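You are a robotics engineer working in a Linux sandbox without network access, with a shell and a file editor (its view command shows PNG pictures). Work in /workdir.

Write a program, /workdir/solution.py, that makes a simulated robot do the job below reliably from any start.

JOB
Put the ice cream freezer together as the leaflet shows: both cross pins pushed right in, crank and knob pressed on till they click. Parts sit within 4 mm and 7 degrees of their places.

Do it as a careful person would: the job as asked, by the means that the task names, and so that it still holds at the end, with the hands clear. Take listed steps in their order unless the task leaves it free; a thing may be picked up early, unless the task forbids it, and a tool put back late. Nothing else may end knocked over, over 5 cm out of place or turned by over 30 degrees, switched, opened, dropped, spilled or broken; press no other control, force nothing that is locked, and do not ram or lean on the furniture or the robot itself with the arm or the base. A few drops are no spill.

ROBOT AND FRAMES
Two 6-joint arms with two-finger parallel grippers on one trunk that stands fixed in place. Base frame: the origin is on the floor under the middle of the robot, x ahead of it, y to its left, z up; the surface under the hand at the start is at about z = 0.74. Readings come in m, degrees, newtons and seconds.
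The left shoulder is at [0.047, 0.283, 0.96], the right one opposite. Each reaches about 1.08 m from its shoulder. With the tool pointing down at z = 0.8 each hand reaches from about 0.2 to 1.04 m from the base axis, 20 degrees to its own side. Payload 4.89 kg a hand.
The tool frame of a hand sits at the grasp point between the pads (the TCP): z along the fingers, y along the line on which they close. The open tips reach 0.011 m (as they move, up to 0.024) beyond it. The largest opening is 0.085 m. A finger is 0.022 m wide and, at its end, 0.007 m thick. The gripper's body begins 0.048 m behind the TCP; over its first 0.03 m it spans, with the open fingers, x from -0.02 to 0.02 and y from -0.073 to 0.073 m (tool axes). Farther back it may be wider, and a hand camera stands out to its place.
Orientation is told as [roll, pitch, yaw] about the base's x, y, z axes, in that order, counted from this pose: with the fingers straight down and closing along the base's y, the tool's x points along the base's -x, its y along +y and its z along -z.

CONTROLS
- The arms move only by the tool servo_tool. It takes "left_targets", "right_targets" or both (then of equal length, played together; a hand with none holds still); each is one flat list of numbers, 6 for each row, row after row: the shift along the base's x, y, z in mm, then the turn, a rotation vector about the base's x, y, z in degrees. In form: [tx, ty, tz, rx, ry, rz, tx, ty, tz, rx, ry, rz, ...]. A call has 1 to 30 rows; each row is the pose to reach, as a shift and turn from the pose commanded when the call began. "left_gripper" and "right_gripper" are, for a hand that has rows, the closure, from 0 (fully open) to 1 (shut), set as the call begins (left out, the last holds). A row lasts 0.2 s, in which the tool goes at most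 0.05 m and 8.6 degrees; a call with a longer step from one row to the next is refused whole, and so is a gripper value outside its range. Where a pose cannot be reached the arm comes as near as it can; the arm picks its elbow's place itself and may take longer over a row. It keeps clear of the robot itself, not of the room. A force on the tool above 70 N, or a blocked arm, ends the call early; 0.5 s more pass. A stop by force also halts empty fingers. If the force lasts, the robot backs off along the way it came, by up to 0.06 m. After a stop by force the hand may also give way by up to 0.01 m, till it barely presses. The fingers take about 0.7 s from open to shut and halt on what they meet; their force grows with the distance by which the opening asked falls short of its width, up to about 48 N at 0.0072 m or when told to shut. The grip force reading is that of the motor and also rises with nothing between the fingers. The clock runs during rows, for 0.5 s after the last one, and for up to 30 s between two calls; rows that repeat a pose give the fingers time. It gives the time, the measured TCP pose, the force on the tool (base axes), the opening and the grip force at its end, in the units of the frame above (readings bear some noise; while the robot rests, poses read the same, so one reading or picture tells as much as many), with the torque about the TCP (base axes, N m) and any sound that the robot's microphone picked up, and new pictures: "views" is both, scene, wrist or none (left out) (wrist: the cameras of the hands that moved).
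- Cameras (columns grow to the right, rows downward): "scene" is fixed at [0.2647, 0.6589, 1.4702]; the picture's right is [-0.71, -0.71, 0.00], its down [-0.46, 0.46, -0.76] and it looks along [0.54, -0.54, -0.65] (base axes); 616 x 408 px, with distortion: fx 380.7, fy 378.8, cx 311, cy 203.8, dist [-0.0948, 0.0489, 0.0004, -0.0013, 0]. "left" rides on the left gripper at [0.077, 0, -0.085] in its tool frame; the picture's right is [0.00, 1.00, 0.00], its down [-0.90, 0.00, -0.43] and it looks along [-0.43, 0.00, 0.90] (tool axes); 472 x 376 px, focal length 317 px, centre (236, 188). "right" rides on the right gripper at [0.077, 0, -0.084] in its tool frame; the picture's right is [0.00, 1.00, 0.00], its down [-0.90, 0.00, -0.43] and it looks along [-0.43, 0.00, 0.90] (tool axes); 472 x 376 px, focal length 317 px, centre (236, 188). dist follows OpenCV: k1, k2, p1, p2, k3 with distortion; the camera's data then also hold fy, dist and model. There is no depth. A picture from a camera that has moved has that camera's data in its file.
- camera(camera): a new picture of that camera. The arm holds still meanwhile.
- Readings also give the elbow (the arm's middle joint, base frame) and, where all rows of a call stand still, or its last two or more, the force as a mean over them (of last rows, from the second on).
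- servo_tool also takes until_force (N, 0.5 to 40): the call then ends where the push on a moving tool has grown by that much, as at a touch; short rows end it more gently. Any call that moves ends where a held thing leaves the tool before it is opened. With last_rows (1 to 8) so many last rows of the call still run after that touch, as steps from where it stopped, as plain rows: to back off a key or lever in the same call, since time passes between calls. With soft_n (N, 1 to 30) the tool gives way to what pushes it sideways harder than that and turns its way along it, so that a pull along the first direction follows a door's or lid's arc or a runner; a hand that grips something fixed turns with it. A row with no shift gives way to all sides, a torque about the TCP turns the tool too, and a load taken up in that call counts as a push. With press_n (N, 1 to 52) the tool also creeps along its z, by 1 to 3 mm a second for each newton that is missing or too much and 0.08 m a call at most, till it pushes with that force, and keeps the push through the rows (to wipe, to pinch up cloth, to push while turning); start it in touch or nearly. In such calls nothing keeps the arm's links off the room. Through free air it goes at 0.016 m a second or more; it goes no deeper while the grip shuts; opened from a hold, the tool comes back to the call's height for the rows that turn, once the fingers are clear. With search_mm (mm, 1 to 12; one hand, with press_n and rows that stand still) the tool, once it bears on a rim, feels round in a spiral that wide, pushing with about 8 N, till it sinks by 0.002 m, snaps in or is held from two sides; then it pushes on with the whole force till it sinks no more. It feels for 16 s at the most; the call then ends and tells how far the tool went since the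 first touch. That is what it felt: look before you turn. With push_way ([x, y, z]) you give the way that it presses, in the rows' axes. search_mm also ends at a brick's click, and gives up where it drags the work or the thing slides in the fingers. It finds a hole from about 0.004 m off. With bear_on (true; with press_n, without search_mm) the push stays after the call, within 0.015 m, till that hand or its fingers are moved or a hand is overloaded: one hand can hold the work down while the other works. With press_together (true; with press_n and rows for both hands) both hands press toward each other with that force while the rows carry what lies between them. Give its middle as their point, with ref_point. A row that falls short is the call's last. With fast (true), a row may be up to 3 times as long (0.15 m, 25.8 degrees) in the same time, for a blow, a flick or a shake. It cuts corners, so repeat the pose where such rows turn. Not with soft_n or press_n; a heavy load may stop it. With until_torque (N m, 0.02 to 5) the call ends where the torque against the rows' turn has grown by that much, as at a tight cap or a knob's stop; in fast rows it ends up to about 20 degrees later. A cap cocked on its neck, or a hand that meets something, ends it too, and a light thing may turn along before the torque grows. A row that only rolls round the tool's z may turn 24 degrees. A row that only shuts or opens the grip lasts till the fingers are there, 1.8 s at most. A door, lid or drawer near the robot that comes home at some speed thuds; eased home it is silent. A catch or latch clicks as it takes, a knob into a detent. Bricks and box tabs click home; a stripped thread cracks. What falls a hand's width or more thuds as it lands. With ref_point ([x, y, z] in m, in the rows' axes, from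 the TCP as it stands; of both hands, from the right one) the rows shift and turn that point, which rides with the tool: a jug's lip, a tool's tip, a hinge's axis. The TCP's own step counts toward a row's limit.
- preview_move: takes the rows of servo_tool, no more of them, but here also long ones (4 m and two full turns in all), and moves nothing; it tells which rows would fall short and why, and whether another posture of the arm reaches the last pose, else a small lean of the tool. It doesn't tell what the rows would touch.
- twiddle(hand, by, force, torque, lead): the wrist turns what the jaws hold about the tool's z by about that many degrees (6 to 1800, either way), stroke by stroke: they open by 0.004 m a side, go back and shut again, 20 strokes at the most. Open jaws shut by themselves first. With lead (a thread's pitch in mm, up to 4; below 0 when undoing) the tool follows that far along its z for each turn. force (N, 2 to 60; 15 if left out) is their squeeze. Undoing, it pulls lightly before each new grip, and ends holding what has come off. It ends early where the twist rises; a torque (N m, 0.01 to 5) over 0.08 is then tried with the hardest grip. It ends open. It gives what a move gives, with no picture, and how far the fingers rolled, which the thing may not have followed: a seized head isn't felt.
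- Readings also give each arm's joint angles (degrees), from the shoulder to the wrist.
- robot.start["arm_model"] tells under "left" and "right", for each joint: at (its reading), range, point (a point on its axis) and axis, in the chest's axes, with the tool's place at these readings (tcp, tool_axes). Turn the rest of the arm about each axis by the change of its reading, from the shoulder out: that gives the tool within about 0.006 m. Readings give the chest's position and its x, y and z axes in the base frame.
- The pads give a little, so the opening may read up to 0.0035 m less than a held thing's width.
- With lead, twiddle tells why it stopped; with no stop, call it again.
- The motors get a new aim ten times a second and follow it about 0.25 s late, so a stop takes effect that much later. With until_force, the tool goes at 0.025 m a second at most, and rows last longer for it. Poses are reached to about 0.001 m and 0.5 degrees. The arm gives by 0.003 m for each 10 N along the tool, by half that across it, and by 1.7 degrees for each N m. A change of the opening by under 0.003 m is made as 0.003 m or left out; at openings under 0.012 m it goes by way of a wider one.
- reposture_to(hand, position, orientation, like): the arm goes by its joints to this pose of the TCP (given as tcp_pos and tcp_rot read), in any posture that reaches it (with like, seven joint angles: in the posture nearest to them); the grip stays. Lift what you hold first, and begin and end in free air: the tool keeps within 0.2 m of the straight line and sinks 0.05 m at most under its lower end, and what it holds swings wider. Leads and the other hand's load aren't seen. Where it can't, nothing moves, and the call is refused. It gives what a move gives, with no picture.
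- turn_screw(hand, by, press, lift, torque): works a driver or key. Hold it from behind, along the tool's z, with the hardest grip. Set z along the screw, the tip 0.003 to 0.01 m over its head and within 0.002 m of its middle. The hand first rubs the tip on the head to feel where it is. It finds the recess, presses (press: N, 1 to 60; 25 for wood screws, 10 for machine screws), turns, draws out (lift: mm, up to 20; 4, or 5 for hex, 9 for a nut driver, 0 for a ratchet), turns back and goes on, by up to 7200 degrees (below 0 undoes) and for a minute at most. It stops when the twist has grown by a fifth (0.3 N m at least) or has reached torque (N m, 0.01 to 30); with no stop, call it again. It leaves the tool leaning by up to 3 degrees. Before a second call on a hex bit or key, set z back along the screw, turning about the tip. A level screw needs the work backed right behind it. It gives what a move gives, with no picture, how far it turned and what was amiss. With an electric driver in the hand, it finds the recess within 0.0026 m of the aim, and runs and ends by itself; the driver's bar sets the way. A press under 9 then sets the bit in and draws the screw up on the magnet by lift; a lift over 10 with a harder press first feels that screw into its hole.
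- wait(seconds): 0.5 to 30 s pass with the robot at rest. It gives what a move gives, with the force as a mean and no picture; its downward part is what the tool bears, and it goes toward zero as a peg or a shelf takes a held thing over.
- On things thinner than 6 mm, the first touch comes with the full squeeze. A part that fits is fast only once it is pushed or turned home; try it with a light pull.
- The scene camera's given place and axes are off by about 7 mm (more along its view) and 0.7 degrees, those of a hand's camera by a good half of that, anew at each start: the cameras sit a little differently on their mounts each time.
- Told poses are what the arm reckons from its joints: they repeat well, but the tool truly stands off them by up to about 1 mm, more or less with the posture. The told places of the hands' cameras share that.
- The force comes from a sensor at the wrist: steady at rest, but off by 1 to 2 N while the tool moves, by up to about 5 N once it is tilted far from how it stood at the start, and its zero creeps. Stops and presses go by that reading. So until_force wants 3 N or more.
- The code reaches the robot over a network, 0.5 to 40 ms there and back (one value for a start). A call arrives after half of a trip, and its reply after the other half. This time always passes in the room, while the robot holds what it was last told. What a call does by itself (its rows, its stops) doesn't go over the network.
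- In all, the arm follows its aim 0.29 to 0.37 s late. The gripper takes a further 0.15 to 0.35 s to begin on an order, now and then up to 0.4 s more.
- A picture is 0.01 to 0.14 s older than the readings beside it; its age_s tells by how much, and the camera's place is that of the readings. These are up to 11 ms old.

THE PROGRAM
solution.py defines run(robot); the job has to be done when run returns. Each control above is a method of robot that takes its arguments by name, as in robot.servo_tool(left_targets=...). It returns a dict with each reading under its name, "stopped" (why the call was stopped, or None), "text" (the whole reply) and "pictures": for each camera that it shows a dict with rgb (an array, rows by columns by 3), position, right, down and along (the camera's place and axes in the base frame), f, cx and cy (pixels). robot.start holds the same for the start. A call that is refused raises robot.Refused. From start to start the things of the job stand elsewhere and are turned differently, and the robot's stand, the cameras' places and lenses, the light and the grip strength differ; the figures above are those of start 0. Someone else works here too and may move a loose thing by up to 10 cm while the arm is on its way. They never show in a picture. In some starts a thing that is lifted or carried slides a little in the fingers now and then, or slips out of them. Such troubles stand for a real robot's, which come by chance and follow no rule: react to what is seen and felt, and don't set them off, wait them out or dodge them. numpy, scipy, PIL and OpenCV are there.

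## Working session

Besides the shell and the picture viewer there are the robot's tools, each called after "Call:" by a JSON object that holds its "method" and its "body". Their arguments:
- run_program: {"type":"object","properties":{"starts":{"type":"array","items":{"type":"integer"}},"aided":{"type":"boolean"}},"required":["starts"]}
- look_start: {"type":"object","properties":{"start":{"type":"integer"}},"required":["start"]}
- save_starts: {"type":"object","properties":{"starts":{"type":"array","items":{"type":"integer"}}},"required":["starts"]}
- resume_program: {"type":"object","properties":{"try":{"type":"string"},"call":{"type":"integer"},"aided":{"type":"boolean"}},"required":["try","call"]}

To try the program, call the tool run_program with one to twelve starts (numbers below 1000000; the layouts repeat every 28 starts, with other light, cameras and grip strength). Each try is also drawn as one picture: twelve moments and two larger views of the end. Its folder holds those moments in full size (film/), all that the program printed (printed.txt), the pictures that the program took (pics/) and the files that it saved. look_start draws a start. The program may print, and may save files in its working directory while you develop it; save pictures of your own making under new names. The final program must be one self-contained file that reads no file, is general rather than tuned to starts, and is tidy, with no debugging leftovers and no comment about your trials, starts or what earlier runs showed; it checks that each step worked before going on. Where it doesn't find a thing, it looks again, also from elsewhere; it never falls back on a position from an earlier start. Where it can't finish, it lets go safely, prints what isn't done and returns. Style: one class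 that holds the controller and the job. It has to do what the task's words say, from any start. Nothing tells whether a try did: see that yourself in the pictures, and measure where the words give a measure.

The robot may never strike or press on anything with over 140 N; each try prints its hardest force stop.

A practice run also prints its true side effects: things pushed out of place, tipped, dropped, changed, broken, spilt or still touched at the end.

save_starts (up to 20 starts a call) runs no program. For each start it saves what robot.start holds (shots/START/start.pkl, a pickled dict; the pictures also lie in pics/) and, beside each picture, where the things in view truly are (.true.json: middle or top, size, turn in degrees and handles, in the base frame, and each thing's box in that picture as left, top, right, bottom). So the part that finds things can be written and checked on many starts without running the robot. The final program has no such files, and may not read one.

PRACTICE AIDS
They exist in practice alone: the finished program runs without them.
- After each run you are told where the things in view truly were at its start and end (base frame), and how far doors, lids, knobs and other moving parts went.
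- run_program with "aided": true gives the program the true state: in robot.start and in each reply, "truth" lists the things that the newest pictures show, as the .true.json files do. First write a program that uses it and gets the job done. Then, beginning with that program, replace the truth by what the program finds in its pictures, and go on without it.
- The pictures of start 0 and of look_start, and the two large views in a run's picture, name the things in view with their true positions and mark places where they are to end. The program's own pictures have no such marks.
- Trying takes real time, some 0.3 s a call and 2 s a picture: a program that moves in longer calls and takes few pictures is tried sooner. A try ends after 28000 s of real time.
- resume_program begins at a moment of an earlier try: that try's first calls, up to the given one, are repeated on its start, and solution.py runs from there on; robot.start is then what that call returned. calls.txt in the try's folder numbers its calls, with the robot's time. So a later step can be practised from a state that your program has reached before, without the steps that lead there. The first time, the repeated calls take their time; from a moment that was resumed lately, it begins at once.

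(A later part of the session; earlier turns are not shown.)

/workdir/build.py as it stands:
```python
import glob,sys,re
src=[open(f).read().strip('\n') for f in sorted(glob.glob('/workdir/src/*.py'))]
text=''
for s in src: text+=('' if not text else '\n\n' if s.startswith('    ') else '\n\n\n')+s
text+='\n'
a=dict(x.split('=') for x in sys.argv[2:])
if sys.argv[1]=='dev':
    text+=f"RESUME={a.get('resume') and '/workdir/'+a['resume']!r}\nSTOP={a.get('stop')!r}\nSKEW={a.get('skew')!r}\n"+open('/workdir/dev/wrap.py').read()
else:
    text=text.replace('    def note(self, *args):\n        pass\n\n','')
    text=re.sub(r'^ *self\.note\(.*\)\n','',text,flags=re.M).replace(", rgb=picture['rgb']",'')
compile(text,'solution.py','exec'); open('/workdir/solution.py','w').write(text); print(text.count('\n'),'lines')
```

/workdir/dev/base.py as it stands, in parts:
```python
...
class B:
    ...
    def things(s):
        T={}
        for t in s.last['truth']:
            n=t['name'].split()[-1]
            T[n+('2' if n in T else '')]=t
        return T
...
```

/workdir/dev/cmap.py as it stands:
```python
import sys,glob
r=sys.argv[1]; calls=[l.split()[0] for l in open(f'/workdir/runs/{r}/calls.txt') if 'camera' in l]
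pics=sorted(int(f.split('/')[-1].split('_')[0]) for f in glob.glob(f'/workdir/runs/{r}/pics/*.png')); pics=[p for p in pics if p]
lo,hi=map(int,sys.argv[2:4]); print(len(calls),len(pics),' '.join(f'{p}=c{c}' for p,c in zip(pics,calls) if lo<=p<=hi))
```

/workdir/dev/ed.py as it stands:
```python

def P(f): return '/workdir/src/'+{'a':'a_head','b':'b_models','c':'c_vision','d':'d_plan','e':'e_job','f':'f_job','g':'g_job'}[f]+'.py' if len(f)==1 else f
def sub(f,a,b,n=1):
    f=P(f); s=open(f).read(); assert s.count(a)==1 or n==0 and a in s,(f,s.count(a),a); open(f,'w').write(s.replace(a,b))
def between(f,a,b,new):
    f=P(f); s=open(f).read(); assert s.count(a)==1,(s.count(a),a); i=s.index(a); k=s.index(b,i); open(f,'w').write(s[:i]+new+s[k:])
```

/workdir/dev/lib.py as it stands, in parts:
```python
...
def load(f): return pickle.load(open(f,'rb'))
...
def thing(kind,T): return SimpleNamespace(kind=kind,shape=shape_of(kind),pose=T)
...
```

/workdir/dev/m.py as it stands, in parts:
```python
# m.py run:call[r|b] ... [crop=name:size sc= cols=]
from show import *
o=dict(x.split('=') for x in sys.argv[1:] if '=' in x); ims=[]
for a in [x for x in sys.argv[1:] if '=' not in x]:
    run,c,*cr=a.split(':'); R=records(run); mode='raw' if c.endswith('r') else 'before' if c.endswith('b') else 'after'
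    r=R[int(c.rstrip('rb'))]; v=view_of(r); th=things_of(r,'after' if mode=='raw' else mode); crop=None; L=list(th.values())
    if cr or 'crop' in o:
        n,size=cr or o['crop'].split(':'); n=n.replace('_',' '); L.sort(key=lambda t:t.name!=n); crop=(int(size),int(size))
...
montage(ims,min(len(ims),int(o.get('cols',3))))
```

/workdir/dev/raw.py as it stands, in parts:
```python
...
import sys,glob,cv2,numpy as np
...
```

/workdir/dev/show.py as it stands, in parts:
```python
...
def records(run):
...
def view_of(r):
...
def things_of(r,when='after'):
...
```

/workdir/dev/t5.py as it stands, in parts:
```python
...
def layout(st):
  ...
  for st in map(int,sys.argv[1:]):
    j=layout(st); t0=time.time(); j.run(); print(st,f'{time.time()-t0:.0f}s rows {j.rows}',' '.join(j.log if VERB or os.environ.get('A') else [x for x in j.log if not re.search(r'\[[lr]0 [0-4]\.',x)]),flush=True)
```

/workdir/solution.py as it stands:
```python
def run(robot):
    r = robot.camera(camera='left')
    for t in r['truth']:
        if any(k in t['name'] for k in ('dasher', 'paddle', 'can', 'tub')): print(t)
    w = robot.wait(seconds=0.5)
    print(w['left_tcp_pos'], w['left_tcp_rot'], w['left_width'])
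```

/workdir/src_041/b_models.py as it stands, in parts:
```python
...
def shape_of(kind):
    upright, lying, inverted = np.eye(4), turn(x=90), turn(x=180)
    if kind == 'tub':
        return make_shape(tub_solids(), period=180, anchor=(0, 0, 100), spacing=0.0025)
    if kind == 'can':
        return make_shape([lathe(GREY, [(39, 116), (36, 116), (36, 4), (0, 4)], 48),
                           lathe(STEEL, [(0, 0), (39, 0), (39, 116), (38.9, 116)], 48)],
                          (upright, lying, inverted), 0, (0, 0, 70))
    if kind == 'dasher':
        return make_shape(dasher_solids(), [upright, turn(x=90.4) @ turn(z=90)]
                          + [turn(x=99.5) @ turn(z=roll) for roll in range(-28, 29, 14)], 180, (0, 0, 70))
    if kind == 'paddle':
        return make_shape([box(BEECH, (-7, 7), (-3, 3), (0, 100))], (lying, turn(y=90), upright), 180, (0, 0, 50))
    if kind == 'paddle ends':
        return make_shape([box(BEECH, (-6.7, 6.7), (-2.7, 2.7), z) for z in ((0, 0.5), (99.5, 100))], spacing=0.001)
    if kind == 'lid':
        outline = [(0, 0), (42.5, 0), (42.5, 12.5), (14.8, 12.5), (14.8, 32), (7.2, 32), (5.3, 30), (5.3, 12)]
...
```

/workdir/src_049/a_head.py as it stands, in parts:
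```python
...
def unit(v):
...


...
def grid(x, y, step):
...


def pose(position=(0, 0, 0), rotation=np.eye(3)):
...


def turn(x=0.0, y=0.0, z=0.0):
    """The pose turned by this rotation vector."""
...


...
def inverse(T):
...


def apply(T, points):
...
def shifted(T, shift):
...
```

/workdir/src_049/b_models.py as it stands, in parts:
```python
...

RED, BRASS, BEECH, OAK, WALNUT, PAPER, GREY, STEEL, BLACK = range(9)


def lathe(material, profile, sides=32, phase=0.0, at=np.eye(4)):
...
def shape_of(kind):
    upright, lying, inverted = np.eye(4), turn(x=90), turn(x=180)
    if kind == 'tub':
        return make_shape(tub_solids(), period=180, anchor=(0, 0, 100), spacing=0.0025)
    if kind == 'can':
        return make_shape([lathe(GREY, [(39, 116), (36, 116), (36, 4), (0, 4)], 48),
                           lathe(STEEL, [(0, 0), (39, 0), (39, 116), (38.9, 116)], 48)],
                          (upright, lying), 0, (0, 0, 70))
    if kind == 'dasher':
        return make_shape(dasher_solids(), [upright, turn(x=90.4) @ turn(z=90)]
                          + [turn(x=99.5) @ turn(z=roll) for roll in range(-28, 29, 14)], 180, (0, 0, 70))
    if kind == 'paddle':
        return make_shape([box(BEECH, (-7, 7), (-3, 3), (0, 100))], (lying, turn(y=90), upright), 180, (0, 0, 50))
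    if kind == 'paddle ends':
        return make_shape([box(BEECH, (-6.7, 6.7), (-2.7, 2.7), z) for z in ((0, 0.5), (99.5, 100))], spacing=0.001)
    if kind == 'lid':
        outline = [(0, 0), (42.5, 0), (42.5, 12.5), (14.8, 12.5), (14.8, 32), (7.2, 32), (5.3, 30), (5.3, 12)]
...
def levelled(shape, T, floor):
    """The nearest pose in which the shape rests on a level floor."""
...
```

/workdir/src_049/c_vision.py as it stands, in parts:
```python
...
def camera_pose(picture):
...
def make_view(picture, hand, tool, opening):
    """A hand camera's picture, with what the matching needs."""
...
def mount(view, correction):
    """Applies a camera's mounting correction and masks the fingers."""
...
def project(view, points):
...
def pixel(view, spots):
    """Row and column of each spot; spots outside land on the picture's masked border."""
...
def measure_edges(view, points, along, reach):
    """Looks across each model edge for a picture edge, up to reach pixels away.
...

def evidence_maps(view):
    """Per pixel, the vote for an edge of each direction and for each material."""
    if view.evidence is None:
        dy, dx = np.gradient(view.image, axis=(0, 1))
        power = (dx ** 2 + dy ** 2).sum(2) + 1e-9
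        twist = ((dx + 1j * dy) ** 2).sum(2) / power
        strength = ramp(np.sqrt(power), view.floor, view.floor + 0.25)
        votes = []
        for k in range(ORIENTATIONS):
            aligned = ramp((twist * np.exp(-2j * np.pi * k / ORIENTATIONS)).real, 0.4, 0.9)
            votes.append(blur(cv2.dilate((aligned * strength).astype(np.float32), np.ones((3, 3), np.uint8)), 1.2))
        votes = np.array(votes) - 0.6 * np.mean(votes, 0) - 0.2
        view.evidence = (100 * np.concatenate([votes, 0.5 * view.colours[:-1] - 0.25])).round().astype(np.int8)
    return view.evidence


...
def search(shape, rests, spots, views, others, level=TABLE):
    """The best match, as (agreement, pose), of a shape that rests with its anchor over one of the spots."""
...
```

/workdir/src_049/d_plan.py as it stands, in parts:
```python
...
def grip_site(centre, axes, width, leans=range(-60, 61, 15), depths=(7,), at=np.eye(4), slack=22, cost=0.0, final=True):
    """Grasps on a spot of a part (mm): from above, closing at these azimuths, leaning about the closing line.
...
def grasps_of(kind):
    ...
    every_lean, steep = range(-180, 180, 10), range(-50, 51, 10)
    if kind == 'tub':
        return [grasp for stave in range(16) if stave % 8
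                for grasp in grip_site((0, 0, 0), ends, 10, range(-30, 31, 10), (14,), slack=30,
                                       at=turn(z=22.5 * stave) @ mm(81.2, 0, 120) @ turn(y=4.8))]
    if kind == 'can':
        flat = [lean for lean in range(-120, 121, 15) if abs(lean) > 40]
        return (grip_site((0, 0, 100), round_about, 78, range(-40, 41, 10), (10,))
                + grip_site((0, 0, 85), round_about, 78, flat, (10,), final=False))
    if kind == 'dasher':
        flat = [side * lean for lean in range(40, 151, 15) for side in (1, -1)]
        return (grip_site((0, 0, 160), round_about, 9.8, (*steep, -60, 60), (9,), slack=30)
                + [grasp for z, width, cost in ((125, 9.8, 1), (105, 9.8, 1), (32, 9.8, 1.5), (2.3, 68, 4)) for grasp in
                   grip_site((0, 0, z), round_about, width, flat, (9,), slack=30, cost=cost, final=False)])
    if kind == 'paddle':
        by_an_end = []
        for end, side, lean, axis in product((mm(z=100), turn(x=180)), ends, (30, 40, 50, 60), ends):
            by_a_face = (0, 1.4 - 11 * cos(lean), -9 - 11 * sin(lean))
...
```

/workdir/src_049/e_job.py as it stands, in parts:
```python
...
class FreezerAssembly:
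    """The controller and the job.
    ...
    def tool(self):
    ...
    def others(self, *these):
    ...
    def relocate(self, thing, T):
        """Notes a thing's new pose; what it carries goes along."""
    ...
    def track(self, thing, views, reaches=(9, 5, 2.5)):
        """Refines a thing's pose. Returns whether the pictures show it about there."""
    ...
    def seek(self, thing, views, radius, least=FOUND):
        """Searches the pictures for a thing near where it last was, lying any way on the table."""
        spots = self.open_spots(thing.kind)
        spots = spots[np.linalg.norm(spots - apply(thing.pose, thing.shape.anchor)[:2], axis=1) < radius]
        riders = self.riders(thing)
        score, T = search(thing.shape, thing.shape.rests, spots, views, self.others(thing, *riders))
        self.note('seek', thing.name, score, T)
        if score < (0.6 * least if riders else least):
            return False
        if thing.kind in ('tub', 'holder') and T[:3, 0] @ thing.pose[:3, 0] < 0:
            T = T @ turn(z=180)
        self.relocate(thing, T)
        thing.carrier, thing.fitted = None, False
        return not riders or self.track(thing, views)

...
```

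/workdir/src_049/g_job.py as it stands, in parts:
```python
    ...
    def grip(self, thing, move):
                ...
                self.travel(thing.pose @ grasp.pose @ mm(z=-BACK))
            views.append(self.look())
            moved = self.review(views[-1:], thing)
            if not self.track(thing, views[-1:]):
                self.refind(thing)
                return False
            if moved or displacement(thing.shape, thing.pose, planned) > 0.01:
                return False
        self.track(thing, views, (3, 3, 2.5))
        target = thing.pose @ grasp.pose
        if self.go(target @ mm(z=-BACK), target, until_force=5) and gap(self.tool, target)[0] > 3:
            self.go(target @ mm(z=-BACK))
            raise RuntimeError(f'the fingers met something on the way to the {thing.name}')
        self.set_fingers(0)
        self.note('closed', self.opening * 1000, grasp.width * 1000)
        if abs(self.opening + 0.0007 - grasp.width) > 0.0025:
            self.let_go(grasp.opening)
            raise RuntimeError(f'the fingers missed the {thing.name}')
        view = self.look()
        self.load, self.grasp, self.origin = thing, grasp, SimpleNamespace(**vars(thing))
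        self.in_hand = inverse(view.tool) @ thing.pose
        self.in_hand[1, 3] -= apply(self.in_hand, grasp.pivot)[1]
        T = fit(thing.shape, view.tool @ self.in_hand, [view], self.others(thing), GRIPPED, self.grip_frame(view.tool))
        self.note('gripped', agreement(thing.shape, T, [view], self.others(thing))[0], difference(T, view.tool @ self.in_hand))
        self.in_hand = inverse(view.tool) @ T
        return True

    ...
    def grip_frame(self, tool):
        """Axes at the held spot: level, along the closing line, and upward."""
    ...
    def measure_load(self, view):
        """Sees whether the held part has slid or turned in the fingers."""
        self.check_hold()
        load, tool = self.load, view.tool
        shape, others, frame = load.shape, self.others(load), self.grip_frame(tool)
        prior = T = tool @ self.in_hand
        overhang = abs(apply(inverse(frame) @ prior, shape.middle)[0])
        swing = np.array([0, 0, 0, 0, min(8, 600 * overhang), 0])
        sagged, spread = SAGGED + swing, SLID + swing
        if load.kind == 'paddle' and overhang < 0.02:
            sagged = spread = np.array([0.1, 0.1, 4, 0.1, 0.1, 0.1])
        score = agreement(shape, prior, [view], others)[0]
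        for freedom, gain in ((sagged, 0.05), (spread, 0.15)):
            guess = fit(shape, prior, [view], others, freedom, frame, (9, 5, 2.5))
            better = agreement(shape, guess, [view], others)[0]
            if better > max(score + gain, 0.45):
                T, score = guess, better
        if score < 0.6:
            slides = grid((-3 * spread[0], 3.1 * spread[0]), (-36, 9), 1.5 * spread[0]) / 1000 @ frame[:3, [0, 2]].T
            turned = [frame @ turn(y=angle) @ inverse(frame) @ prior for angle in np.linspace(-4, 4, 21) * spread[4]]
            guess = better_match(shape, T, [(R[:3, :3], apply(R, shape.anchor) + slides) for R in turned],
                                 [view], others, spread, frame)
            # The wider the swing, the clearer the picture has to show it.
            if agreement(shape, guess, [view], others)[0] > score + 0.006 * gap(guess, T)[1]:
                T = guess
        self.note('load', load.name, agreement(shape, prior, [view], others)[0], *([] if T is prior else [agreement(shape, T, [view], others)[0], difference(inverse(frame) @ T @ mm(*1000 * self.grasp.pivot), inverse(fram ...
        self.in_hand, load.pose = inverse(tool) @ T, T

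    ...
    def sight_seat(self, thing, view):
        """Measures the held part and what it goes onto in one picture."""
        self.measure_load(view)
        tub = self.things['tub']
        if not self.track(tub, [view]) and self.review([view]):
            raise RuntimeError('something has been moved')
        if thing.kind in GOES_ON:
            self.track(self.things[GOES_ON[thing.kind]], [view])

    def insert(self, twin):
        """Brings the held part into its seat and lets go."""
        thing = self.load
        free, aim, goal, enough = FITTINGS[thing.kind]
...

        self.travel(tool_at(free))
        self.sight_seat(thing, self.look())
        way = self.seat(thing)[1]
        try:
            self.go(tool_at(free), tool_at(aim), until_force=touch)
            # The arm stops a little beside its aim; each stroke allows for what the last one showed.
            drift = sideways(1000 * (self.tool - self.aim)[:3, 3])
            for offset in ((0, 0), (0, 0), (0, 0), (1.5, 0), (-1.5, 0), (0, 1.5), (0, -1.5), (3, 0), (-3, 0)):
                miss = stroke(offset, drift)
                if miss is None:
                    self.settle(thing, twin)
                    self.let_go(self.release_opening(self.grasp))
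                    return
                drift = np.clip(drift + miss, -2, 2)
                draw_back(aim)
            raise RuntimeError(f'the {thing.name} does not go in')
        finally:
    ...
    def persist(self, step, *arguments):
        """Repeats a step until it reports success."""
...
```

```bash
cd /workdir && python - <<'E'
import sys; sys.path.insert(0,'dev')
from ed import *
sub('g',"""        T = fit(thing.shape, view.tool @ self.in_hand, [view], self.others(thing), GRIPPED, self.grip_frame(view.tool))
""","""        spread = GRIPPED * np.r_[0.05 if thing.carrier else 1, np.ones(5)]
        T = fit(thing.shape, view.tool @ self.in_hand, [view], self.others(thing), spread, self.grip_frame(view.tool))
""")
sub('g',"""        if load.kind == 'paddle' and overhang < 0.02:
""","""        if load.kind == 'paddle' and overhang < 0.02 and apply(prior, shape.corners)[:, 2].min() < TABLE + 0.14:
            # Its foot is hard to make out in the holder and in the can.
""")
sub('g',"""        if thing.kind in GOES_ON:
            self.track(self.things[GOES_ON[thing.kind]], [view])
""","""        if thing.kind in GOES_ON:
            base = self.things[GOES_ON[thing.kind]]
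            if thing.kind == 'paddle':
                self.relocate(base, levelled(base.shape, base.pose, TABLE + 0.018))
            self.track(base, [view])
""")
E
cd dev && cat > ph.py <<'E'
from show import *
from multiprocessing import Pool
exec(''.join(open(f).read() for f in sorted(glob.glob('/workdir/src/[e-z]_*.py'))))
from pf import true_of
out=load('pf.pkl')
def one(o):
    (run,name,g,(l,f,a,e)),res=o; R=records(run); sh=shape_of('paddle')
    H0=inverse(R[a]['tool'])@R[a]['after'][name][0]; true_foot=R[a]['after'][name][0][:3,3]-res['now']/1000
    Hp=inverse(R[g]['tool'])@R[g]['before'][name][0]; Hp[1,3]=H0[1,3]
    j=FreezerAssembly.__new__(FreezerAssembly); j.check_hold=lambda:0; j.grasp=SimpleNamespace(pivot=np.array([0,0,.093])); E=[]
    for tilt,dz in ((0,0),(2,0),(-2,0),(3.5,0),(-3.5,0),(0,3),(0,8)):
        j.things=things_of(R[f])
        for t in j.things.values(): t.lost=False
        j.load=j.things[name]; j.in_hand=Hp; v=view_of(R[f]); fr=j.grip_frame(v.tool)
        j.in_hand=inverse(v.tool)@shifted(fr@turn(y=tilt)@inverse(fr)@v.tool@Hp,UP*dz/1000)
        j.measure_load(v); E.append(1000*((R[a]['tool']@j.in_hand)[:3,3]-true_foot)-res['Dboth'])
    return E
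if __name__=='__main__':
    E=np.array(Pool(2).map(one,out))
    for k in range(E.shape[1]): print(k,E[:,k].mean(0).round(2),E[:,k].std(0).round(2),abs(E[:,k]).max(0).round(1),(abs(E[:,k,0])>2.5).sum())
E
OMP_NUM_THREADS=1 timeout 570 python ph.py
```

```text
0 [ 0.5   0.12 -0.01] [0.99 0.42 0.48] [8.2 1.3 2.4] 1
1 [0.64 0.16 0.04] [0.62 0.41 0.57] [2.5 1.3 2.4] 1
2 [1.13 0.12 0.  ] [1.43 0.43 0.55] [14.3  1.3  2.4] 13
3 [0.65 0.16 0.02] [0.61 0.41 0.63] [2.1 1.3 3.1] 0
4 [ 1.33  0.12 -0.02] [1.83 0.44 0.57] [9.6 1.3 3.6] 21
5 [-0.16  0.13  1.47] [1.64 0.42 1.49] [11.7  1.3  3.5] 3
6 [-0.51  0.13  2.22] [2.08 0.43 2.68] [11.9  1.3 14. ] 14
```

```bash
cd /workdir && python - <<'E'
import sys; sys.path.insert(0,'dev')
from ed import *
sub('g',"""        if load.kind == 'paddle' and overhang < 0.02 and apply(prior, shape.corners)[:, 2].min() < TABLE + 0.14:
            # Its foot is hard to make out in the holder and in the can.
""","""        if load.kind == 'paddle' and overhang < 0.02:
""")
E
cd dev && python m.py 045_start111:165 045_start111:167b 045_start111:167 045_start111:170 045_start111:172 045_start111:177 crop=paddle_2:260 sc=1.7 gamma=0.7
```

```text
(no output)
```

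View /workdir/dev/v.png

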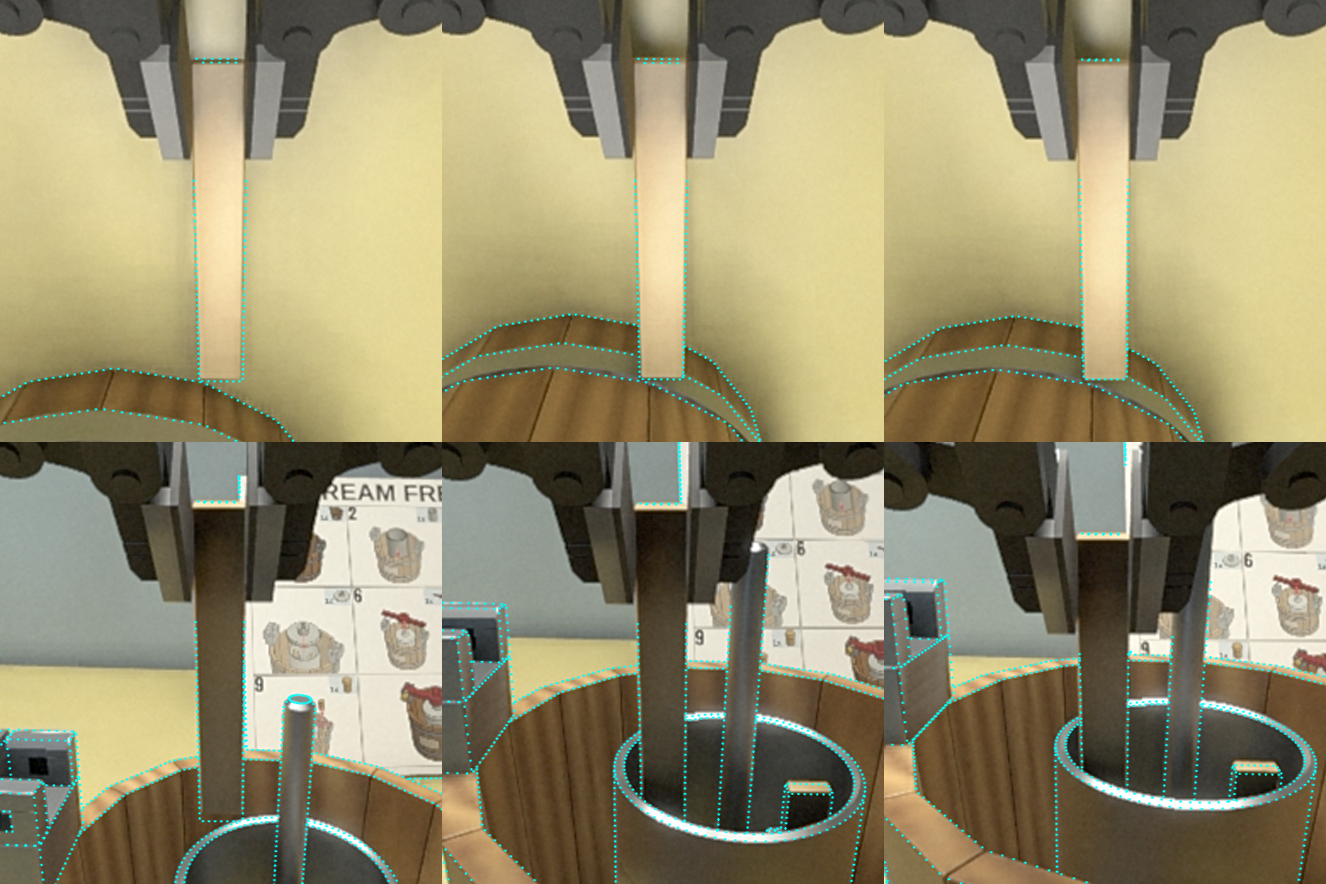

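```bash
cd /workdir && grep -E " load paddle .* t([3-9][0-9]|1[0-7][0-9]|[4-9]) z" runs/0*/log.txt | grep -v 045_start111 | sed 's/runs\///; s/\/log.txt:/ /' | cut -c1-130 | head -60; echo; echo "slides of any part:"; grep -hE " load [a-z]+( [12])? [0-9.]+ [0-9.]+ \[" runs/0[34]*/log.txt | awk '{s=$0; sub(/^[^[]*\[/,"",s); split(s,a,/[] ]/); if (a[3]<-2.5||a[3]>2.5||a[5]>2.5||a[5]<-2.5) print}' | cut -c1-120 | sort -k3,3 | awk '{k=$3; if(c[k]++<7)print}'
```

```text
019_start0 147 load paddle 1 0.54 0.65 [-0.8 -0.5 -3.5 -0.3 3.6 -0.6] | err [-2.0 -3.2 -6.5] y-30 t90 z781
019_start4 123 load paddle 1 0.41 0.50 [-2.2 -0.2 -7.2 -0.2 3.9 -0.5] | err [2.3 -2.7 -5.7] y30 t91 z780
019_start6 121 load paddle 1 0.52 0.60 [-1.0 0.4 -3.3 0.3 2.9 -0.1] | err [-0.6 -1.4 -3.0] y0 t92 z779
028_start48 289 load paddle 1 0.98 | err [0.7 -0.3 -1.4] y-43 t90 z770
028_start48 292 load paddle 1 0.68 0.78 [0.0 0.1 -0.5 0.1 -0.0 0.0] | err [-1.6 -0.0 -0.1] y-91 t178 z898
028_start48 294 load paddle 1 0.86 0.92 [0.0 0.1 0.0 0.1 -0.0 0.0] | err [-1.4 -0.4 -0.8] y-91 t178 z851
028_start48 297 load paddle 1 0.85 | err [-2.0 0.0 -0.8] y-92 t178 z813
034_start68 207 load paddle 1 0.84 0.99 [0.0 -0.0 0.3 -0.0 -0.6 -0.2] | err [9.0 -3.2 1.0] y-108 t90 z770

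slides of any part:
65 load can 0.45 0.95 [1.3 0.1 -26.8 0.4 0.2 0.5] | err [0.3 1.3 0.5] y-154 t0 z743
73 load can 0.36 0.91 [1.0 0.1 -4.4 -0.4 -0.7 -0.2] | err [0.1 0.3 -1.2] y-167 t1 z900
244 load crank 0.62 0.68 [0.0 0.1 0.5 -0.2 2.6 0.1] | err [-0.5 0.5 0.1] y176 t87 z768
248 load crank 0.67 0.77 [-0.0 0.1 0.7 -0.1 2.9 0.1] | err [2.4 -3.4 1.0] y-109 t87 z768
252 load crank 0.62 0.71 [0.0 0.0 1.0 0.1 3.2 0.0] | err [0.5 -5.0 0.7] y-172 t87 z767
254 load crank 0.56 0.62 [-0.0 -0.0 1.0 -0.0 3.2 0.1] | err [-1.0 1.0 0.3] y175 t87 z767
267 load crank 0.40 0.76 [2.5 0.3 -3.9 0.1 -17.9 0.2] | err [3.5 -2.8 -5.4] y121 t19 z742
267 load crank 0.41 0.54 [0.4 -0.3 0.9 -0.2 -3.3 -0.7] | err [1.3 -0.5 -0.7] y-92 t4 z964
275 load crank 0.54 0.73 [2.5 0.0 -3.0 0.1 -18.4 -0.6] | err [0.7 5.8 -17.2] y-91 t0 z924
103 load dasher 0.29 0.79 [-0.8 0.0 -14.8 0.1 -0.2 0.3] | err [-0.7 0.6 1.0] y90 t0 z755
109 load dasher 0.59 0.75 [0.1 -0.0 -2.6 0.0 0.4 0.0] | err [-0.1 0.8 0.1] y-90 t0 z758
114 load dasher 0.65 0.71 [-0.2 -0.0 3.3 -0.2 0.6 1.6] | err [-2.2 -1.9 6.2] y-86 t0 z876
115 load dasher 0.55 0.81 [-0.1 -0.0 -4.1 -0.1 0.2 0.2] | err [-0.2 -0.8 1.1] y-94 t0 z897
120 load dasher 0.25 0.56 [-0.1 0.3 0.3 -0.5 20.3 -1.9] | err [-17.1 16.1 0.1] y44 t110 z701
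123 load dasher 0.59 0.70 [2.3 -0.5 -0.7 -2.3 5.0 0.3] | err [-10.6 -4.8 21.8] y140 t110 z702
132 load dasher 0.55 0.80 [-0.1 0.0 -2.8 0.0 0.2 0.1] | err [-1.6 0.5 1.7] y90 t0 z758
184 load frame 0.46 0.78 [-0.4 0.0 -3.2 -0.0 0.0 0.0] | err [-1.0 0.1 0.9] y90 t1 z965
186 load frame 0.28 0.69 [-0.1 -0.0 -6.4 -0.2 0.1 0.1] | err [-0.8 -1.2 -0.1] y-89 t0 z962
191 load frame 0.16 0.64 [-0.5 -0.1 -8.5 0.0 -0.9 -0.3] | err [0.1 -0.2 2.4] y90 t0 z958
205 load frame 0.30 0.87 [-0.3 0.0 -4.9 -0.1 -0.2 0.1] | err [-0.3 0.4 -0.3] y-90 t1 z964
303 load knob 0.84 0.91 [0.0 -0.0 0.3 -0.0 -2.7 0.0] | err [-1.9 1.2 0.9] y-16 t84 z767
339 load knob 0.59 0.84 [-0.3 -0.0 0.4 -0.0 2.8 -0.0] | err [-0.7 0.4 1.1] y-166 t3 z932
340 load knob 0.44 0.83 [0.4 0.0 -3.6 -0.0 1.0 0.0] | err [-1.4 0.0 -2.4] y-52 t2 z768
439 load knob 0.54 0.79 [-0.2 0.0 0.4 -0.1 3.2 0.1] | err [0.1 0.6 1.5] y-6 t3 z954
468 load knob 0.86 0.95 [0.0 -0.0 -0.2 -0.0 2.8 -0.1] | err [0.0 -0.7 0.5] y31 t84 z766
513 load knob 0.68 0.99 [-0.2 -0.0 0.3 0.1 3.1 0.0] | err [-0.1 -0.8 1.0] y-4 t3 z953
518 load knob 0.68 0.97 [-0.1 -0.0 0.2 0.1 3.1 0.0] | err [-0.9 -0.3 1.0] y-3 t3 z953
162 load lid 0.43 0.77 [0.1 0.0 -2.7 0.1 0.1 0.1] | err [-0.0 -0.4 -1.5] y-73 t0 z968
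145 load paddle 2 0.43 0.61 [0.3 0.0 -4.0 0.0 -0.3 -0.0] | err [-0.2 -0.3 -0.8] y-89 t1 z806
162 load paddle 2 0.81 0.87 [-0.0 0.0 -7.0 0.0 0.0 0.0] | err [-1.2 0.4 -7.2] y-57 t1 z784
167 load paddle 2 0.78 0.92 [-0.5 0.0 -10.9 0.0 6.7 0.5] | err [-0.5 -0.5 -7.2] y-11 t90 z770
168 load paddle 1 0.45 0.62 [0.3 0.1 -3.8 -0.0 -0.4 -0.0] | err [-1.0 -0.2 -0.4] y-89 t2 z807
238 load paddle 2 0.91 1.00 [-0.4 0.2 -6.2 0.1 3.5 -0.3] | err [-1.5 -0.7 -12.0] y-12 t96 z772
257 load paddle 2 0.83 0.98 [-0.4 -0.0 -9.6 -0.0 6.2 0.4] | err [-0.5 -0.6 -6.3] y-11 t90 z770
200 load pin 1 0.54 0.97 [-0.0 0.0 -0.9 -0.1 4.1 -0.3] | err [-2.4 1.6 1.1] y-171 t4 z765
216 load pin 1 0.53 0.67 [0.0 -0.1 1.8 0.0 -4.6 -0.0] | err [-1.6 0.1 -5.6] y90 t165 z770
216 load pin 1 0.56 0.64 [0.0 -0.0 1.6 0.0 -4.2 -0.3] | err [-1.8 -0.1 -5.2] y89 t165 z770
216 load pin 1 0.57 0.98 [0.5 -0.1 2.9 0.0 -13.6 -0.6] | err [-2.7 -0.2 -1.0] y89 t165 z770
216 load pin 1 0.62 0.86 [1.1 -0.1 2.0 0.2 -11.9 -0.6] | err [-1.5 -0.2 -3.4] y89 t165 z770
219 load pin 1 0.59 0.91 [0.3 -0.1 2.7 0.0 -10.0 -0.4] | err [-2.0 -0.7 -0.4] y89 t169 z897
219 load pin 1 0.62 0.96 [0.4 -0.1 2.6 0.0 -9.9 -0.3] | err [-2.3 -0.6 -0.7] y89 t170 z896
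37 load tub 0.30 0.58 [-0.4 -0.2 -6.3 -0.3 0.4 -0.2] | err [-0.5 0.6 1.1] y-90 t1 z761
39 load tub 0.49 0.84 [0.1 0.0 -4.1 0.2 -0.1 -0.0] | err [-0.2 -0.2 2.7] y-90 t0 z763
54 load tub 0.37 0.77 [0.1 0.1 -5.3 0.2 0.2 -0.1] | err [0.6 -0.6 -0.3] y-90 t1 z764
```

```bash
cd /workdir && python - <<'E'
import sys; sys.path.insert(0,'dev')
from ed import *
sub('g',"""        if load.kind == 'paddle' and overhang < 0.02:
""","""        if load.kind == 'paddle':
            # So light and slim a part only slides along its length.
            if abs(prior[2, 2]) < 0.8:
                return
""")
sub('g',"""            for offset in ((0, 0), (0, 0), (0, 0), (1.5, 0), (-1.5, 0), (0, 1.5), (0, -1.5), (3, 0), (-3, 0)):
""","""            offsets = [(0, 0), (0, 0), (0, 0), (1.5, 0), (-1.5, 0), (0, 1.5), (0, -1.5)]
            # Farther aside, a paddle could pass outside its socket.
            for offset in offsets + [(3, 0), (-3, 0)] * (thing.kind != 'paddle'):
""")
E
python dev/cmap.py 049_start121 60 200; awk '$4=="camera" && $2>215 && $2<430 {printf "c%s:%s ", $1,$2}' runs/049_start121/calls.txt
```

```text
219 219 64=c50 67=c53 70=c55 73=c58 78=c62 81=c64 86=c68 89=c71 91=c73 94=c75 98=c79 102=c82 107=c86 112=c90 115=c93 117=c95 122=c99 124=c101 128=c104 130=c106 132=c108 134=c110 139=c114 142=c117 145=c119 149=c123 151=c125 155=c128 157=c130 159=c132 163=c135 167=c139 171=c142 173=c144 175=c146 179=c150 182=c152 186=c156 189=c159 191=c161 195=c164 197=c166
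c104:217.4 c106:219.2 c108:222.4 c110:228.8 c114:235.8 c117:241.3 c119:243.0 c123:249.5 c125:252.7 c128:260.1 c130:262.2 c132:265.3 c135:274.8 c139:281.8 c142:287.2 c144:288.9 c146:293.4 c150:299.1 c152:302.3 c156:309.4 c159:315.0 c161:316.7 c164:323.8 c166:328.7 c170:334.4 c173:338.8 c175:343.0 c179:351.0 c182:357.5 c184:359.3 c186:364.2 c188:366.5 c191:369.1 c193:370.5 c196:373.1 c198:374.5 c201:377.1 c203:378.4 c206:381.1 c208:382.6 c211:385.3 c213:386.6 c216:389.3 c218:390.6 c221:393.4 c223:394.8 c226:397.4 c228:398.9 c231:401.6 c236:415.9 c240:421.6 c242:425.0 c244:428.1 
```

```bash
cd /workdir && python dev/raw.py 049_start121 134 139 142 149 151 155 157 159 163 167 171 173 175 179 182 186 189 191 195 197 cols=5 sc=0.6
```

```text
(no output)
```

View /workdir/dev/v.png

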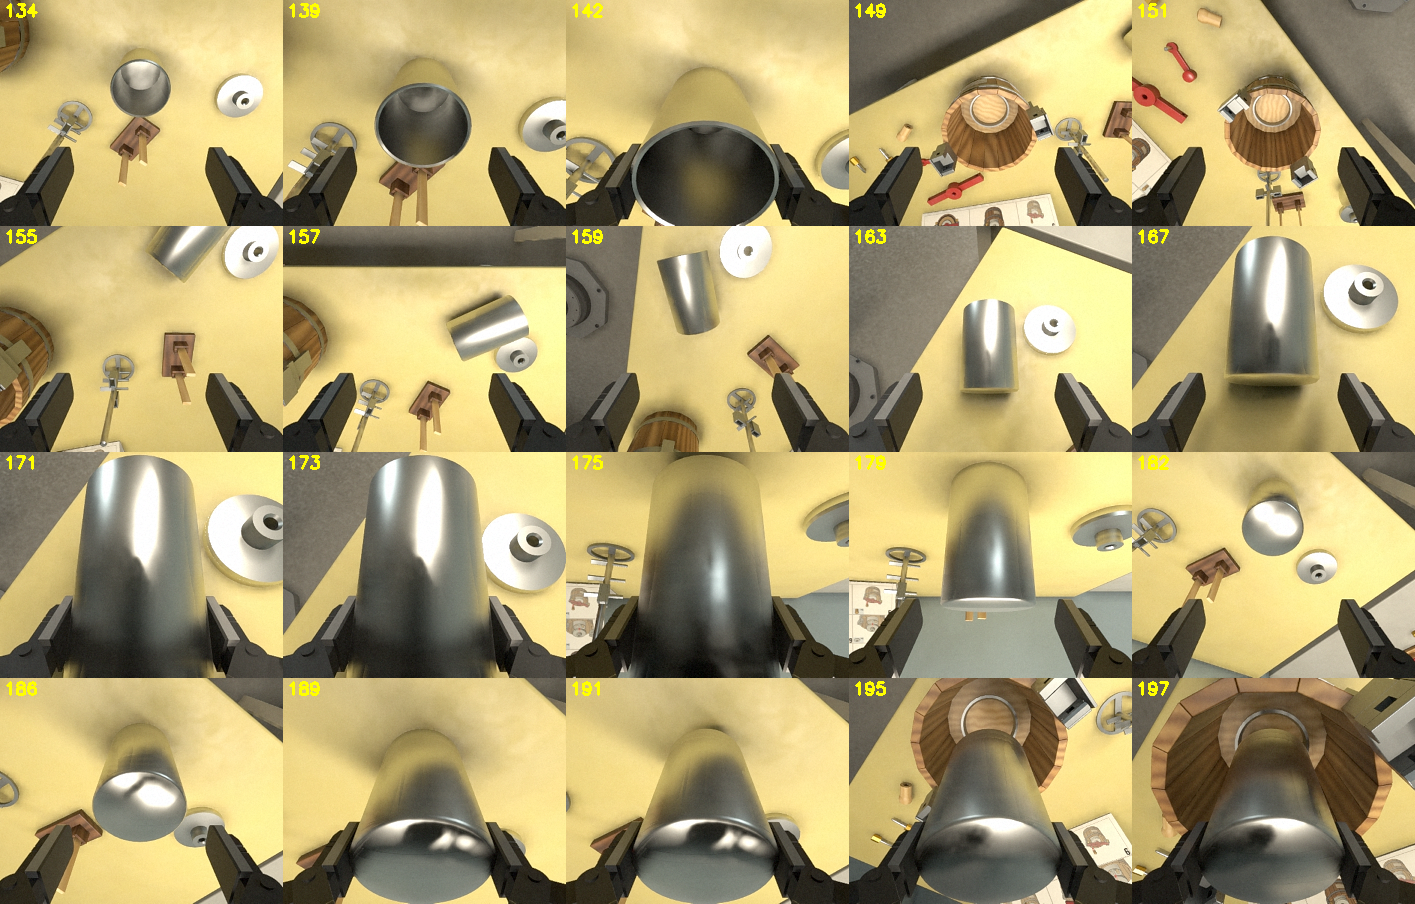

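```bash
cd /workdir/dev && cat > cm.py <<'E'
from show import *
import re,json
def mouth(view,T,r=0.036,reach=2):
    ring=np.array([[cos(a),sin(a),0] for a in range(0,360,6)])
    points=apply(T,r*ring+0.116*UP); seen=view.free[pixel(view,project(view,points))]
    facing=unit(view.camera[:3,3]-points.mean(0))@T[:3,2]
    _,_,off,st=measure_edges(view,points,0.002*np.cross(UP,ring)@T[:3,:3].T,reach)
    return round(float(facing),2),round(seen.mean(),2),round(float((np.minimum(1,st)*(abs(off)<1.6))[seen].mean()),2)
def rawview(run,n,mounting,opening=0.0853,lens=None):
    f=glob.glob(f'/workdir/runs/{run}/pics/{n:03d}_*.png')[0]; d=json.load(open(f[:-3]+'json')); d['rgb']=np.array(Image.open(f).convert('RGB'))
    v=make_view(d,'left',camera_pose(d)@inverse(lens),opening); mount(v,mounting); return v
if __name__=='__main__':
    R=records('050_start121'); r=[r for r in R.values() if r['hand']=='left'][-1]; lens=inverse(r['tool'])@r['told']; sh=shape_of('can')
    V={n:rawview('049_start121',n,r['mounting'],lens=lens) for n in (134,139,163,167,179,182,186)}
    for ns,rests in (((134,139),sh.rests[:1]),((182,186),sh.rests[:1]),((163,167),sh.rests[1:2])):
        s,T=search(sh,rests,grid((0.6,0.9),(0.15,0.55),0.005),[V[n] for n in ns],[]); print(ns,round(s,2),T[:3,3],T[:3,2])
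        for n in ns: print('   ',n,mouth(V[n],T),mouth(V[n],T@mm(z=116)@turn(x=180)))
    A=[]
    for f in sorted(glob.glob('/workdir/runs/0[2-5]*/log.txt')):
        run=f.split('/')[-2]
        if int(run[:3])<26: continue
        L=[l for l in open(f) if not l.startswith('   [')]
        for i,l in enumerate(L):
            if ' closed ' in l and ' track can ' in L[i-1] and ' track can ' in L[i-3]:
                try: R=records(run); a,b=R[int(L[i-3].split()[0])],R[int(L[i-1].split()[0])]
                except Exception: continue
                T=b['after']['can'][0]; x=[mouth(view_of(q),T) for q in (a,b)]; A.append([x[0][2],x[1][2]])
                if min(A[-1])<0.7 or T[2,2]<0.9: print(run,b['call'],round(T[2,2],1),x,L[i-1].split('|')[-1].strip())
    print(len(A),np.percentile(A,[0,5,50],axis=0))
E
OMP_NUM_THREADS=1 timeout 570 python cm.py
```

```text
(134, 139) 0.79 [0.752 0.272 0.74 ] [0.002 0.003 1.   ]
    134 (0.95, np.float64(1.0), 0.77) (-0.98, np.float64(1.0), 0.58)
    139 (0.87, np.float64(1.0), 0.94) (-0.96, np.float64(1.0), 0.28)
(182, 186) 0.7 [0.706 0.31  0.739] [-0.001  0.     1.   ]
    182 (0.9, np.float64(1.0), 0.45) (-0.95, np.float64(1.0), 0.12)
    186 (0.76, np.float64(1.0), 0.34) (-0.92, np.float64(1.0), 0.12)
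(163, 167) 0.86 [0.722 0.329 0.779] [-0.447  0.895 -0.009]
    163 (-0.48, np.float64(1.0), 0.22) (0.09, np.float64(1.0), 0.93)
    167 (-0.65, np.float64(1.0), 0.17) (0.13, np.float64(1.0), 0.7)
028_start48 123 0.0 [(-0.77, np.float64(1.0), 0.15), (-0.93, np.float64(1.0), 0.14)] err [0.3 0.8 -0.1] y-79 t90 z725
028_start48 140 -0.0 [(0.41, np.float64(1.0), 0.95), (0.65, np.float64(1.0), 1.0)] err [-0.2 0.9 -0.9] y-30 t90 z725
029_start50 49 1.0 [(0.95, np.float64(1.0), 0.67), (0.86, np.float64(1.0), 0.97)] err [0.9 -0.8 0.7] y-156 t0 z740
032_start62 72 -0.0 [(-0.36, np.float64(1.0), 0.35), (-0.52, np.float64(0.7), 0.15)] err [-0.2 1.2 0.2] y7 t90 z724
032_start62 91 -0.0 [(0.39, np.float64(1.0), 1.0), (0.62, np.float64(1.0), 0.98)] err [-0.2 1.4 0.2] y0 t90 z724
032_start67 88 1.0 [(0.91, np.float64(1.0), 0.67), (0.77, np.float64(1.0), 0.97)] err [0.2 0.1 -0.3] y119 t0 z740
039_start82 75 1.0 [(0.95, np.float64(1.0), 0.68), (0.87, np.float64(1.0), 0.99)] err [-0.2 -0.1 0.2] y-8 t0 z740
039_start85 75 0.0 [(0.02, np.float64(1.0), 0.63), (0.04, np.float64(1.0), 0.52)] err [-0.0 -0.2 0.1] y124 t90 z726
039_start85 94 -0.0 [(0.42, np.float64(1.0), 0.97), (0.64, np.float64(1.0), 1.0)] err [-1.7 0.4 0.2] y30 t90 z724
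043_start106 60 -1.0 [(-0.89, np.float64(0.57), 0.25), (-0.79, np.float64(1.0), 0.13)] err [-0.1 1.5 -0.3] y-156 t0 z740
043_start106 85 -1.0 [(-0.89, np.float64(0.58), 0.18), (-0.79, np.float64(1.0), 0.16)] err [-0.3 0.5 -0.3] y-155 t0 z740
045_start111 75 1.0 [(0.95, np.float64(1.0), 0.66), (0.86, np.float64(1.0), 0.96)] err [-0.3 -0.1 -0.3] y173 t0 z740
104 [[0.15  0.13 ]
 [0.662 0.855]
 [0.88  0.98 ]]
```

```bash
cd /workdir && python - <<'E'
import sys; sys.path.insert(0,'dev')
from ed import *
sub('b',"""                          (upright, lying), 0, (0, 0, 70))
""","""                          (upright, lying, inverted), 0, (0, 0, 70))
""")
sub('c','''def evidence_maps(view):
''','''def ends_swapped(view, T):
    """Whether a picture shows the can's inner rim at the other end than this pose has it."""
    ring = np.array([[cos(a), sin(a), 0] for a in range(0, 360, 6)])
    for end, is_mouth in ((T, True), (T @ CAN_REVERSED, False)):
        points = apply(end, 0.036 * ring + 0.116 * UP)
        seen = view.free[pixel(view, project(view, points))]
        if unit(view.camera[:3, 3] - points.mean(0)) @ end[:3, 2] > 0.45 and seen.mean() > 0.7:
            _, _, offset, strength = measure_edges(view, points, 0.002 * np.cross(UP, ring) @ end[:3, :3].T, 2)
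            return ((strength * (abs(offset) < 1.6))[seen].mean() > 0.62) != is_mouth
    return False


def evidence_maps(view):
''')
sub('b','''RED, BRASS, BEECH, OAK, WALNUT, PAPER, GREY, STEEL, BLACK = range(9)
''','''RED, BRASS, BEECH, OAK, WALNUT, PAPER, GREY, STEEL, BLACK = range(9)
CAN_REVERSED = mm(z=116) @ turn(x=180)
''')
sub('d',"""                + grip_site((0, 0, 85), round_about, 78, flat, (10,), final=False))
""","""                + [grasp for end in (np.eye(4), CAN_REVERSED) for grasp in
                   grip_site((0, 0, 85), round_about, 78, flat, (10,), end, final=False)])
""")
sub('e',"""        riders = self.riders(thing)
        score, T = search(thing.shape, thing.shape.rests, spots, views, self.others(thing, *riders))
""","""        # The can's ends are told apart later, from close by.
        riders, rests = self.riders(thing), thing.shape.rests[:2 if thing.kind == 'can' else None]
        score, T = search(thing.shape, rests, spots, views, self.others(thing, *riders))
""")
sub('f',"""        if thing.kind == 'paddle':
            return thing.shape.rests[:1]
""","""        if thing.kind == 'paddle':
            return thing.shape.rests[:1]
        if thing.kind == 'can' and now[2, 2] < -0.5:
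            return thing.shape.rests
""")
sub('g',"""        self.track(thing, views, (3, 3, 2.5))
""","""        self.track(thing, views, (3, 3, 2.5))
        if thing.kind == 'can' and ends_swapped(views[-1], thing.pose):
            thing.pose = thing.pose @ CAN_REVERSED
            return False
""")
E
cd dev && cat > t9.py <<'E'
# planner on an inverted can
from t5 import *
import io,contextlib
import off; off.ends_swapped=lambda *a: False
for st in map(int,sys.argv[1:]):
    j=layout(st); j.persist(j.place_tub); t=j.things['can']; t.pose=t.pose@CAN_REVERSED; j.log=[]; buf=io.StringIO(); t0=time.time()
    try:
        with contextlib.redirect_stdout(buf): j.persist(j.install,'can')
    except Exception as e: j.log.append('FAIL '+repr(e))
    print(st,f'{time.time()-t0:.0f}s',' '.join(j.log)[:200],set(buf.getvalue().splitlines()) or '',flush=True)
E
echo "def ends_swapped(*a): return False" >> off.py; (OMP_NUM_THREADS=1 timeout 550 python t9.py $(seq 0 13) > o1 2>&1 &  OMP_NUM_THREADS=1 timeout 550 python t9.py $(seq 14 27) > o2 2>&1; wait); cat o1 o2
```

```text
0 7s can[l1 18.6] can[l0 6.2] 
1 6s can[l1 18.1] can[l0 6.2] 
2 5s can[l1 16.8] can[l0 6.4] 
3 5s can[l1 19.4] can[l0 7.9] 
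4 9s can[l2 30.1] can[l1 18.5] can[l0 6.2] 
5 5s can[l1 17.2] can[l0 6.2] 
6 8s can[l2 28.1] can[l1 16.1] can[l0 6.2] 
7 5s can[l1 16.4] can[l0 6.4] 
8 6s can[l1 19.3] can[l0 6.3] 
9 5s can[l1 17.6] can[l0 6.1] 
10 9s can[l2 30.2] can[r1 17.1] can[r0 6.1] 
11 4s can[r1 17.4] can[r0 6.1] 
12 5s can[l1 16.0] can[l0 6.2] 
13 4s can[l1 16.1] can[l0 6.1] 
14 6s can[r1 18.6] can[r0 6.1] 
15 5s can[l1 16.1] can[l0 6.4] 
16 9s can[l2 30.5] can[l1 17.3] can[l0 6.4] 
17 6s can[l1 18.7] can[l0 6.2] 
18 5s can[l1 16.8] can[l0 6.4] 
19 5s can[l1 17.4] can[l0 6.2] 
20 5s can[l1 17.7] can[l0 6.2] 
21 6s can[l2 25.1] can[l1 11.7] can[l0 -0.3] 
22 5s can[l1 17.7] can[l0 6.2] 
23 5s can[l1 18.0] can[l0 6.2] 
24 8s can[l2 29.6] can[l1 16.4] can[l0 6.2] 
25 8s can[l2 38.0] can[l1 21.1] can[l0 8.2] 
26 4s can[l1 16.1] can[l0 6.2] 
27 5s can[l1 16.2] can[l0 6.4] 
```

```bash
cd /workdir && grep "=====" runs/050_start121/log.txt | head -3; cd dev && python - <<'E'
from lib import *
import re
n=int([l for l in open('../runs/050_start121/log.txt') if 'install can' in l][0].split()[0])
state,snap,_=load(f'../runs/050_start121/state_{n}.pkl'); state['hand']='left'
snap['can']=(pose((0.706,0.31,0.74)),)+snap['can'][1:]
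pickle.dump((state,snap,150),open('../runs/049_start121/state_150.pkl','wb')); print({k:v[0][:3,3].round(3) for k,v in snap.items()})
E
cd .. && python build.py dev resume=runs/049_start121/state_150.pkl stop=lid
```

```text
24 ===== place_tub call 24 cpu 68.53
82 ===== install can call 82 cpu 72.27
107 ===== install dasher call 107 cpu 74.35
{'tub': array([0.721, 0.001, 0.74 ]), 'leaflet': array([ 1.024, -0.159,  0.741]), 'frame': array([ 0.925, -0.211,  0.74 ]), 'can': array([0.706, 0.31 , 0.74 ]), 'lid': array([0.766, 0.464, 0.739]), 'holder': array([0.894, 0.284, 0.74 ]), 'paddle 1': array([0.918, 0.271, 0.754]), 'paddle 2': array([0.869, 0.297, 0.754]), 'dasher': array([0.868, 0.158, 0.741]), 'crank': array([ 0.815, -0.177,  0.74 ]), 'pin 1': array([ 0.726, -0.325,  0.748]), 'pin 2': array([ 0.744, -0.414,  0.748]), 'knob': array([ 0.68 , -0.208,  0.751])}
2039 lines
```

Call:
{"method": "resume_program", "body": {"try": "049_start121", "call": 150, "aided": true}}

```text
start 121: the program ran to its end; ended at 515 s after 118 calls; force stops 0; side effects: none; picture: runs/052_start121/film.png
truly, at the start (base frame, m): ice cream freezer tub middle [0.829, -0.004, 0.828], turned 178.0 degrees; cream can middle [0.767, 0.271, 0.798], turned 5.0 degrees; freezer dasher middle [0.868, 0.159, 0.831], turned 154.0 degrees; beech paddle middle [0.869, 0.298, 0.804], turned -118.0 degrees; beech paddle middle [0.919, 0.272, 0.804], turned -118.0 degrees; can lid middle [0.766, 0.466, 0.756], turned -152.0 degrees; crank frame middle [0.925, -0.211, 0.752], turned -83.0 degrees; cross pin middle [0.655, -0.047, 0.748], turned 12.0 degrees; cross pin middle [0.677, -0.115, 0.748], turned 108.0 degrees; freezer crank middle [0.806, -0.209, 0.756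], turned -105.0 degrees; crank knob middle [0.693, -0.227, 0.753], turned 120.0 degrees
truly, at the end (base frame, m): ice cream freezer tub middle [0.722, 0.0, 0.828], turned -90.0 degrees; cream can middle [0.721, 0.0, 0.812], turned -6.0 degrees; freezer dasher middle [0.722, 0.001, 0.849], turned 90.0 degrees; beech paddle middle [0.721, 0.024, 0.813], turned -90.0 degrees; beech paddle middle [0.721, -0.022, 0.813], turned -90.0 degrees; can lid middle [0.766, 0.466, 0.756], turned -152.0 degrees; crank frame middle [0.925, -0.211, 0.752], turned -83.0 degrees; cross pin middle [0.729, -0.411, 0.748], turned -90.0 degrees; cross pin middle [0.735, -0.32, 0.748], turned 90.0 degrees; freezer crank middle [0.806, -0.209, 0.756], turned -105.0 degrees; crank knob middle [0.693, -0.227, 0.753], turned 120.0 degrees
Stopped (dev stop). Not done: lid, frame, pin 1, pin 2, crank, knob.
calls 268 pics 40 t 515 cpu 19 MB 166
```

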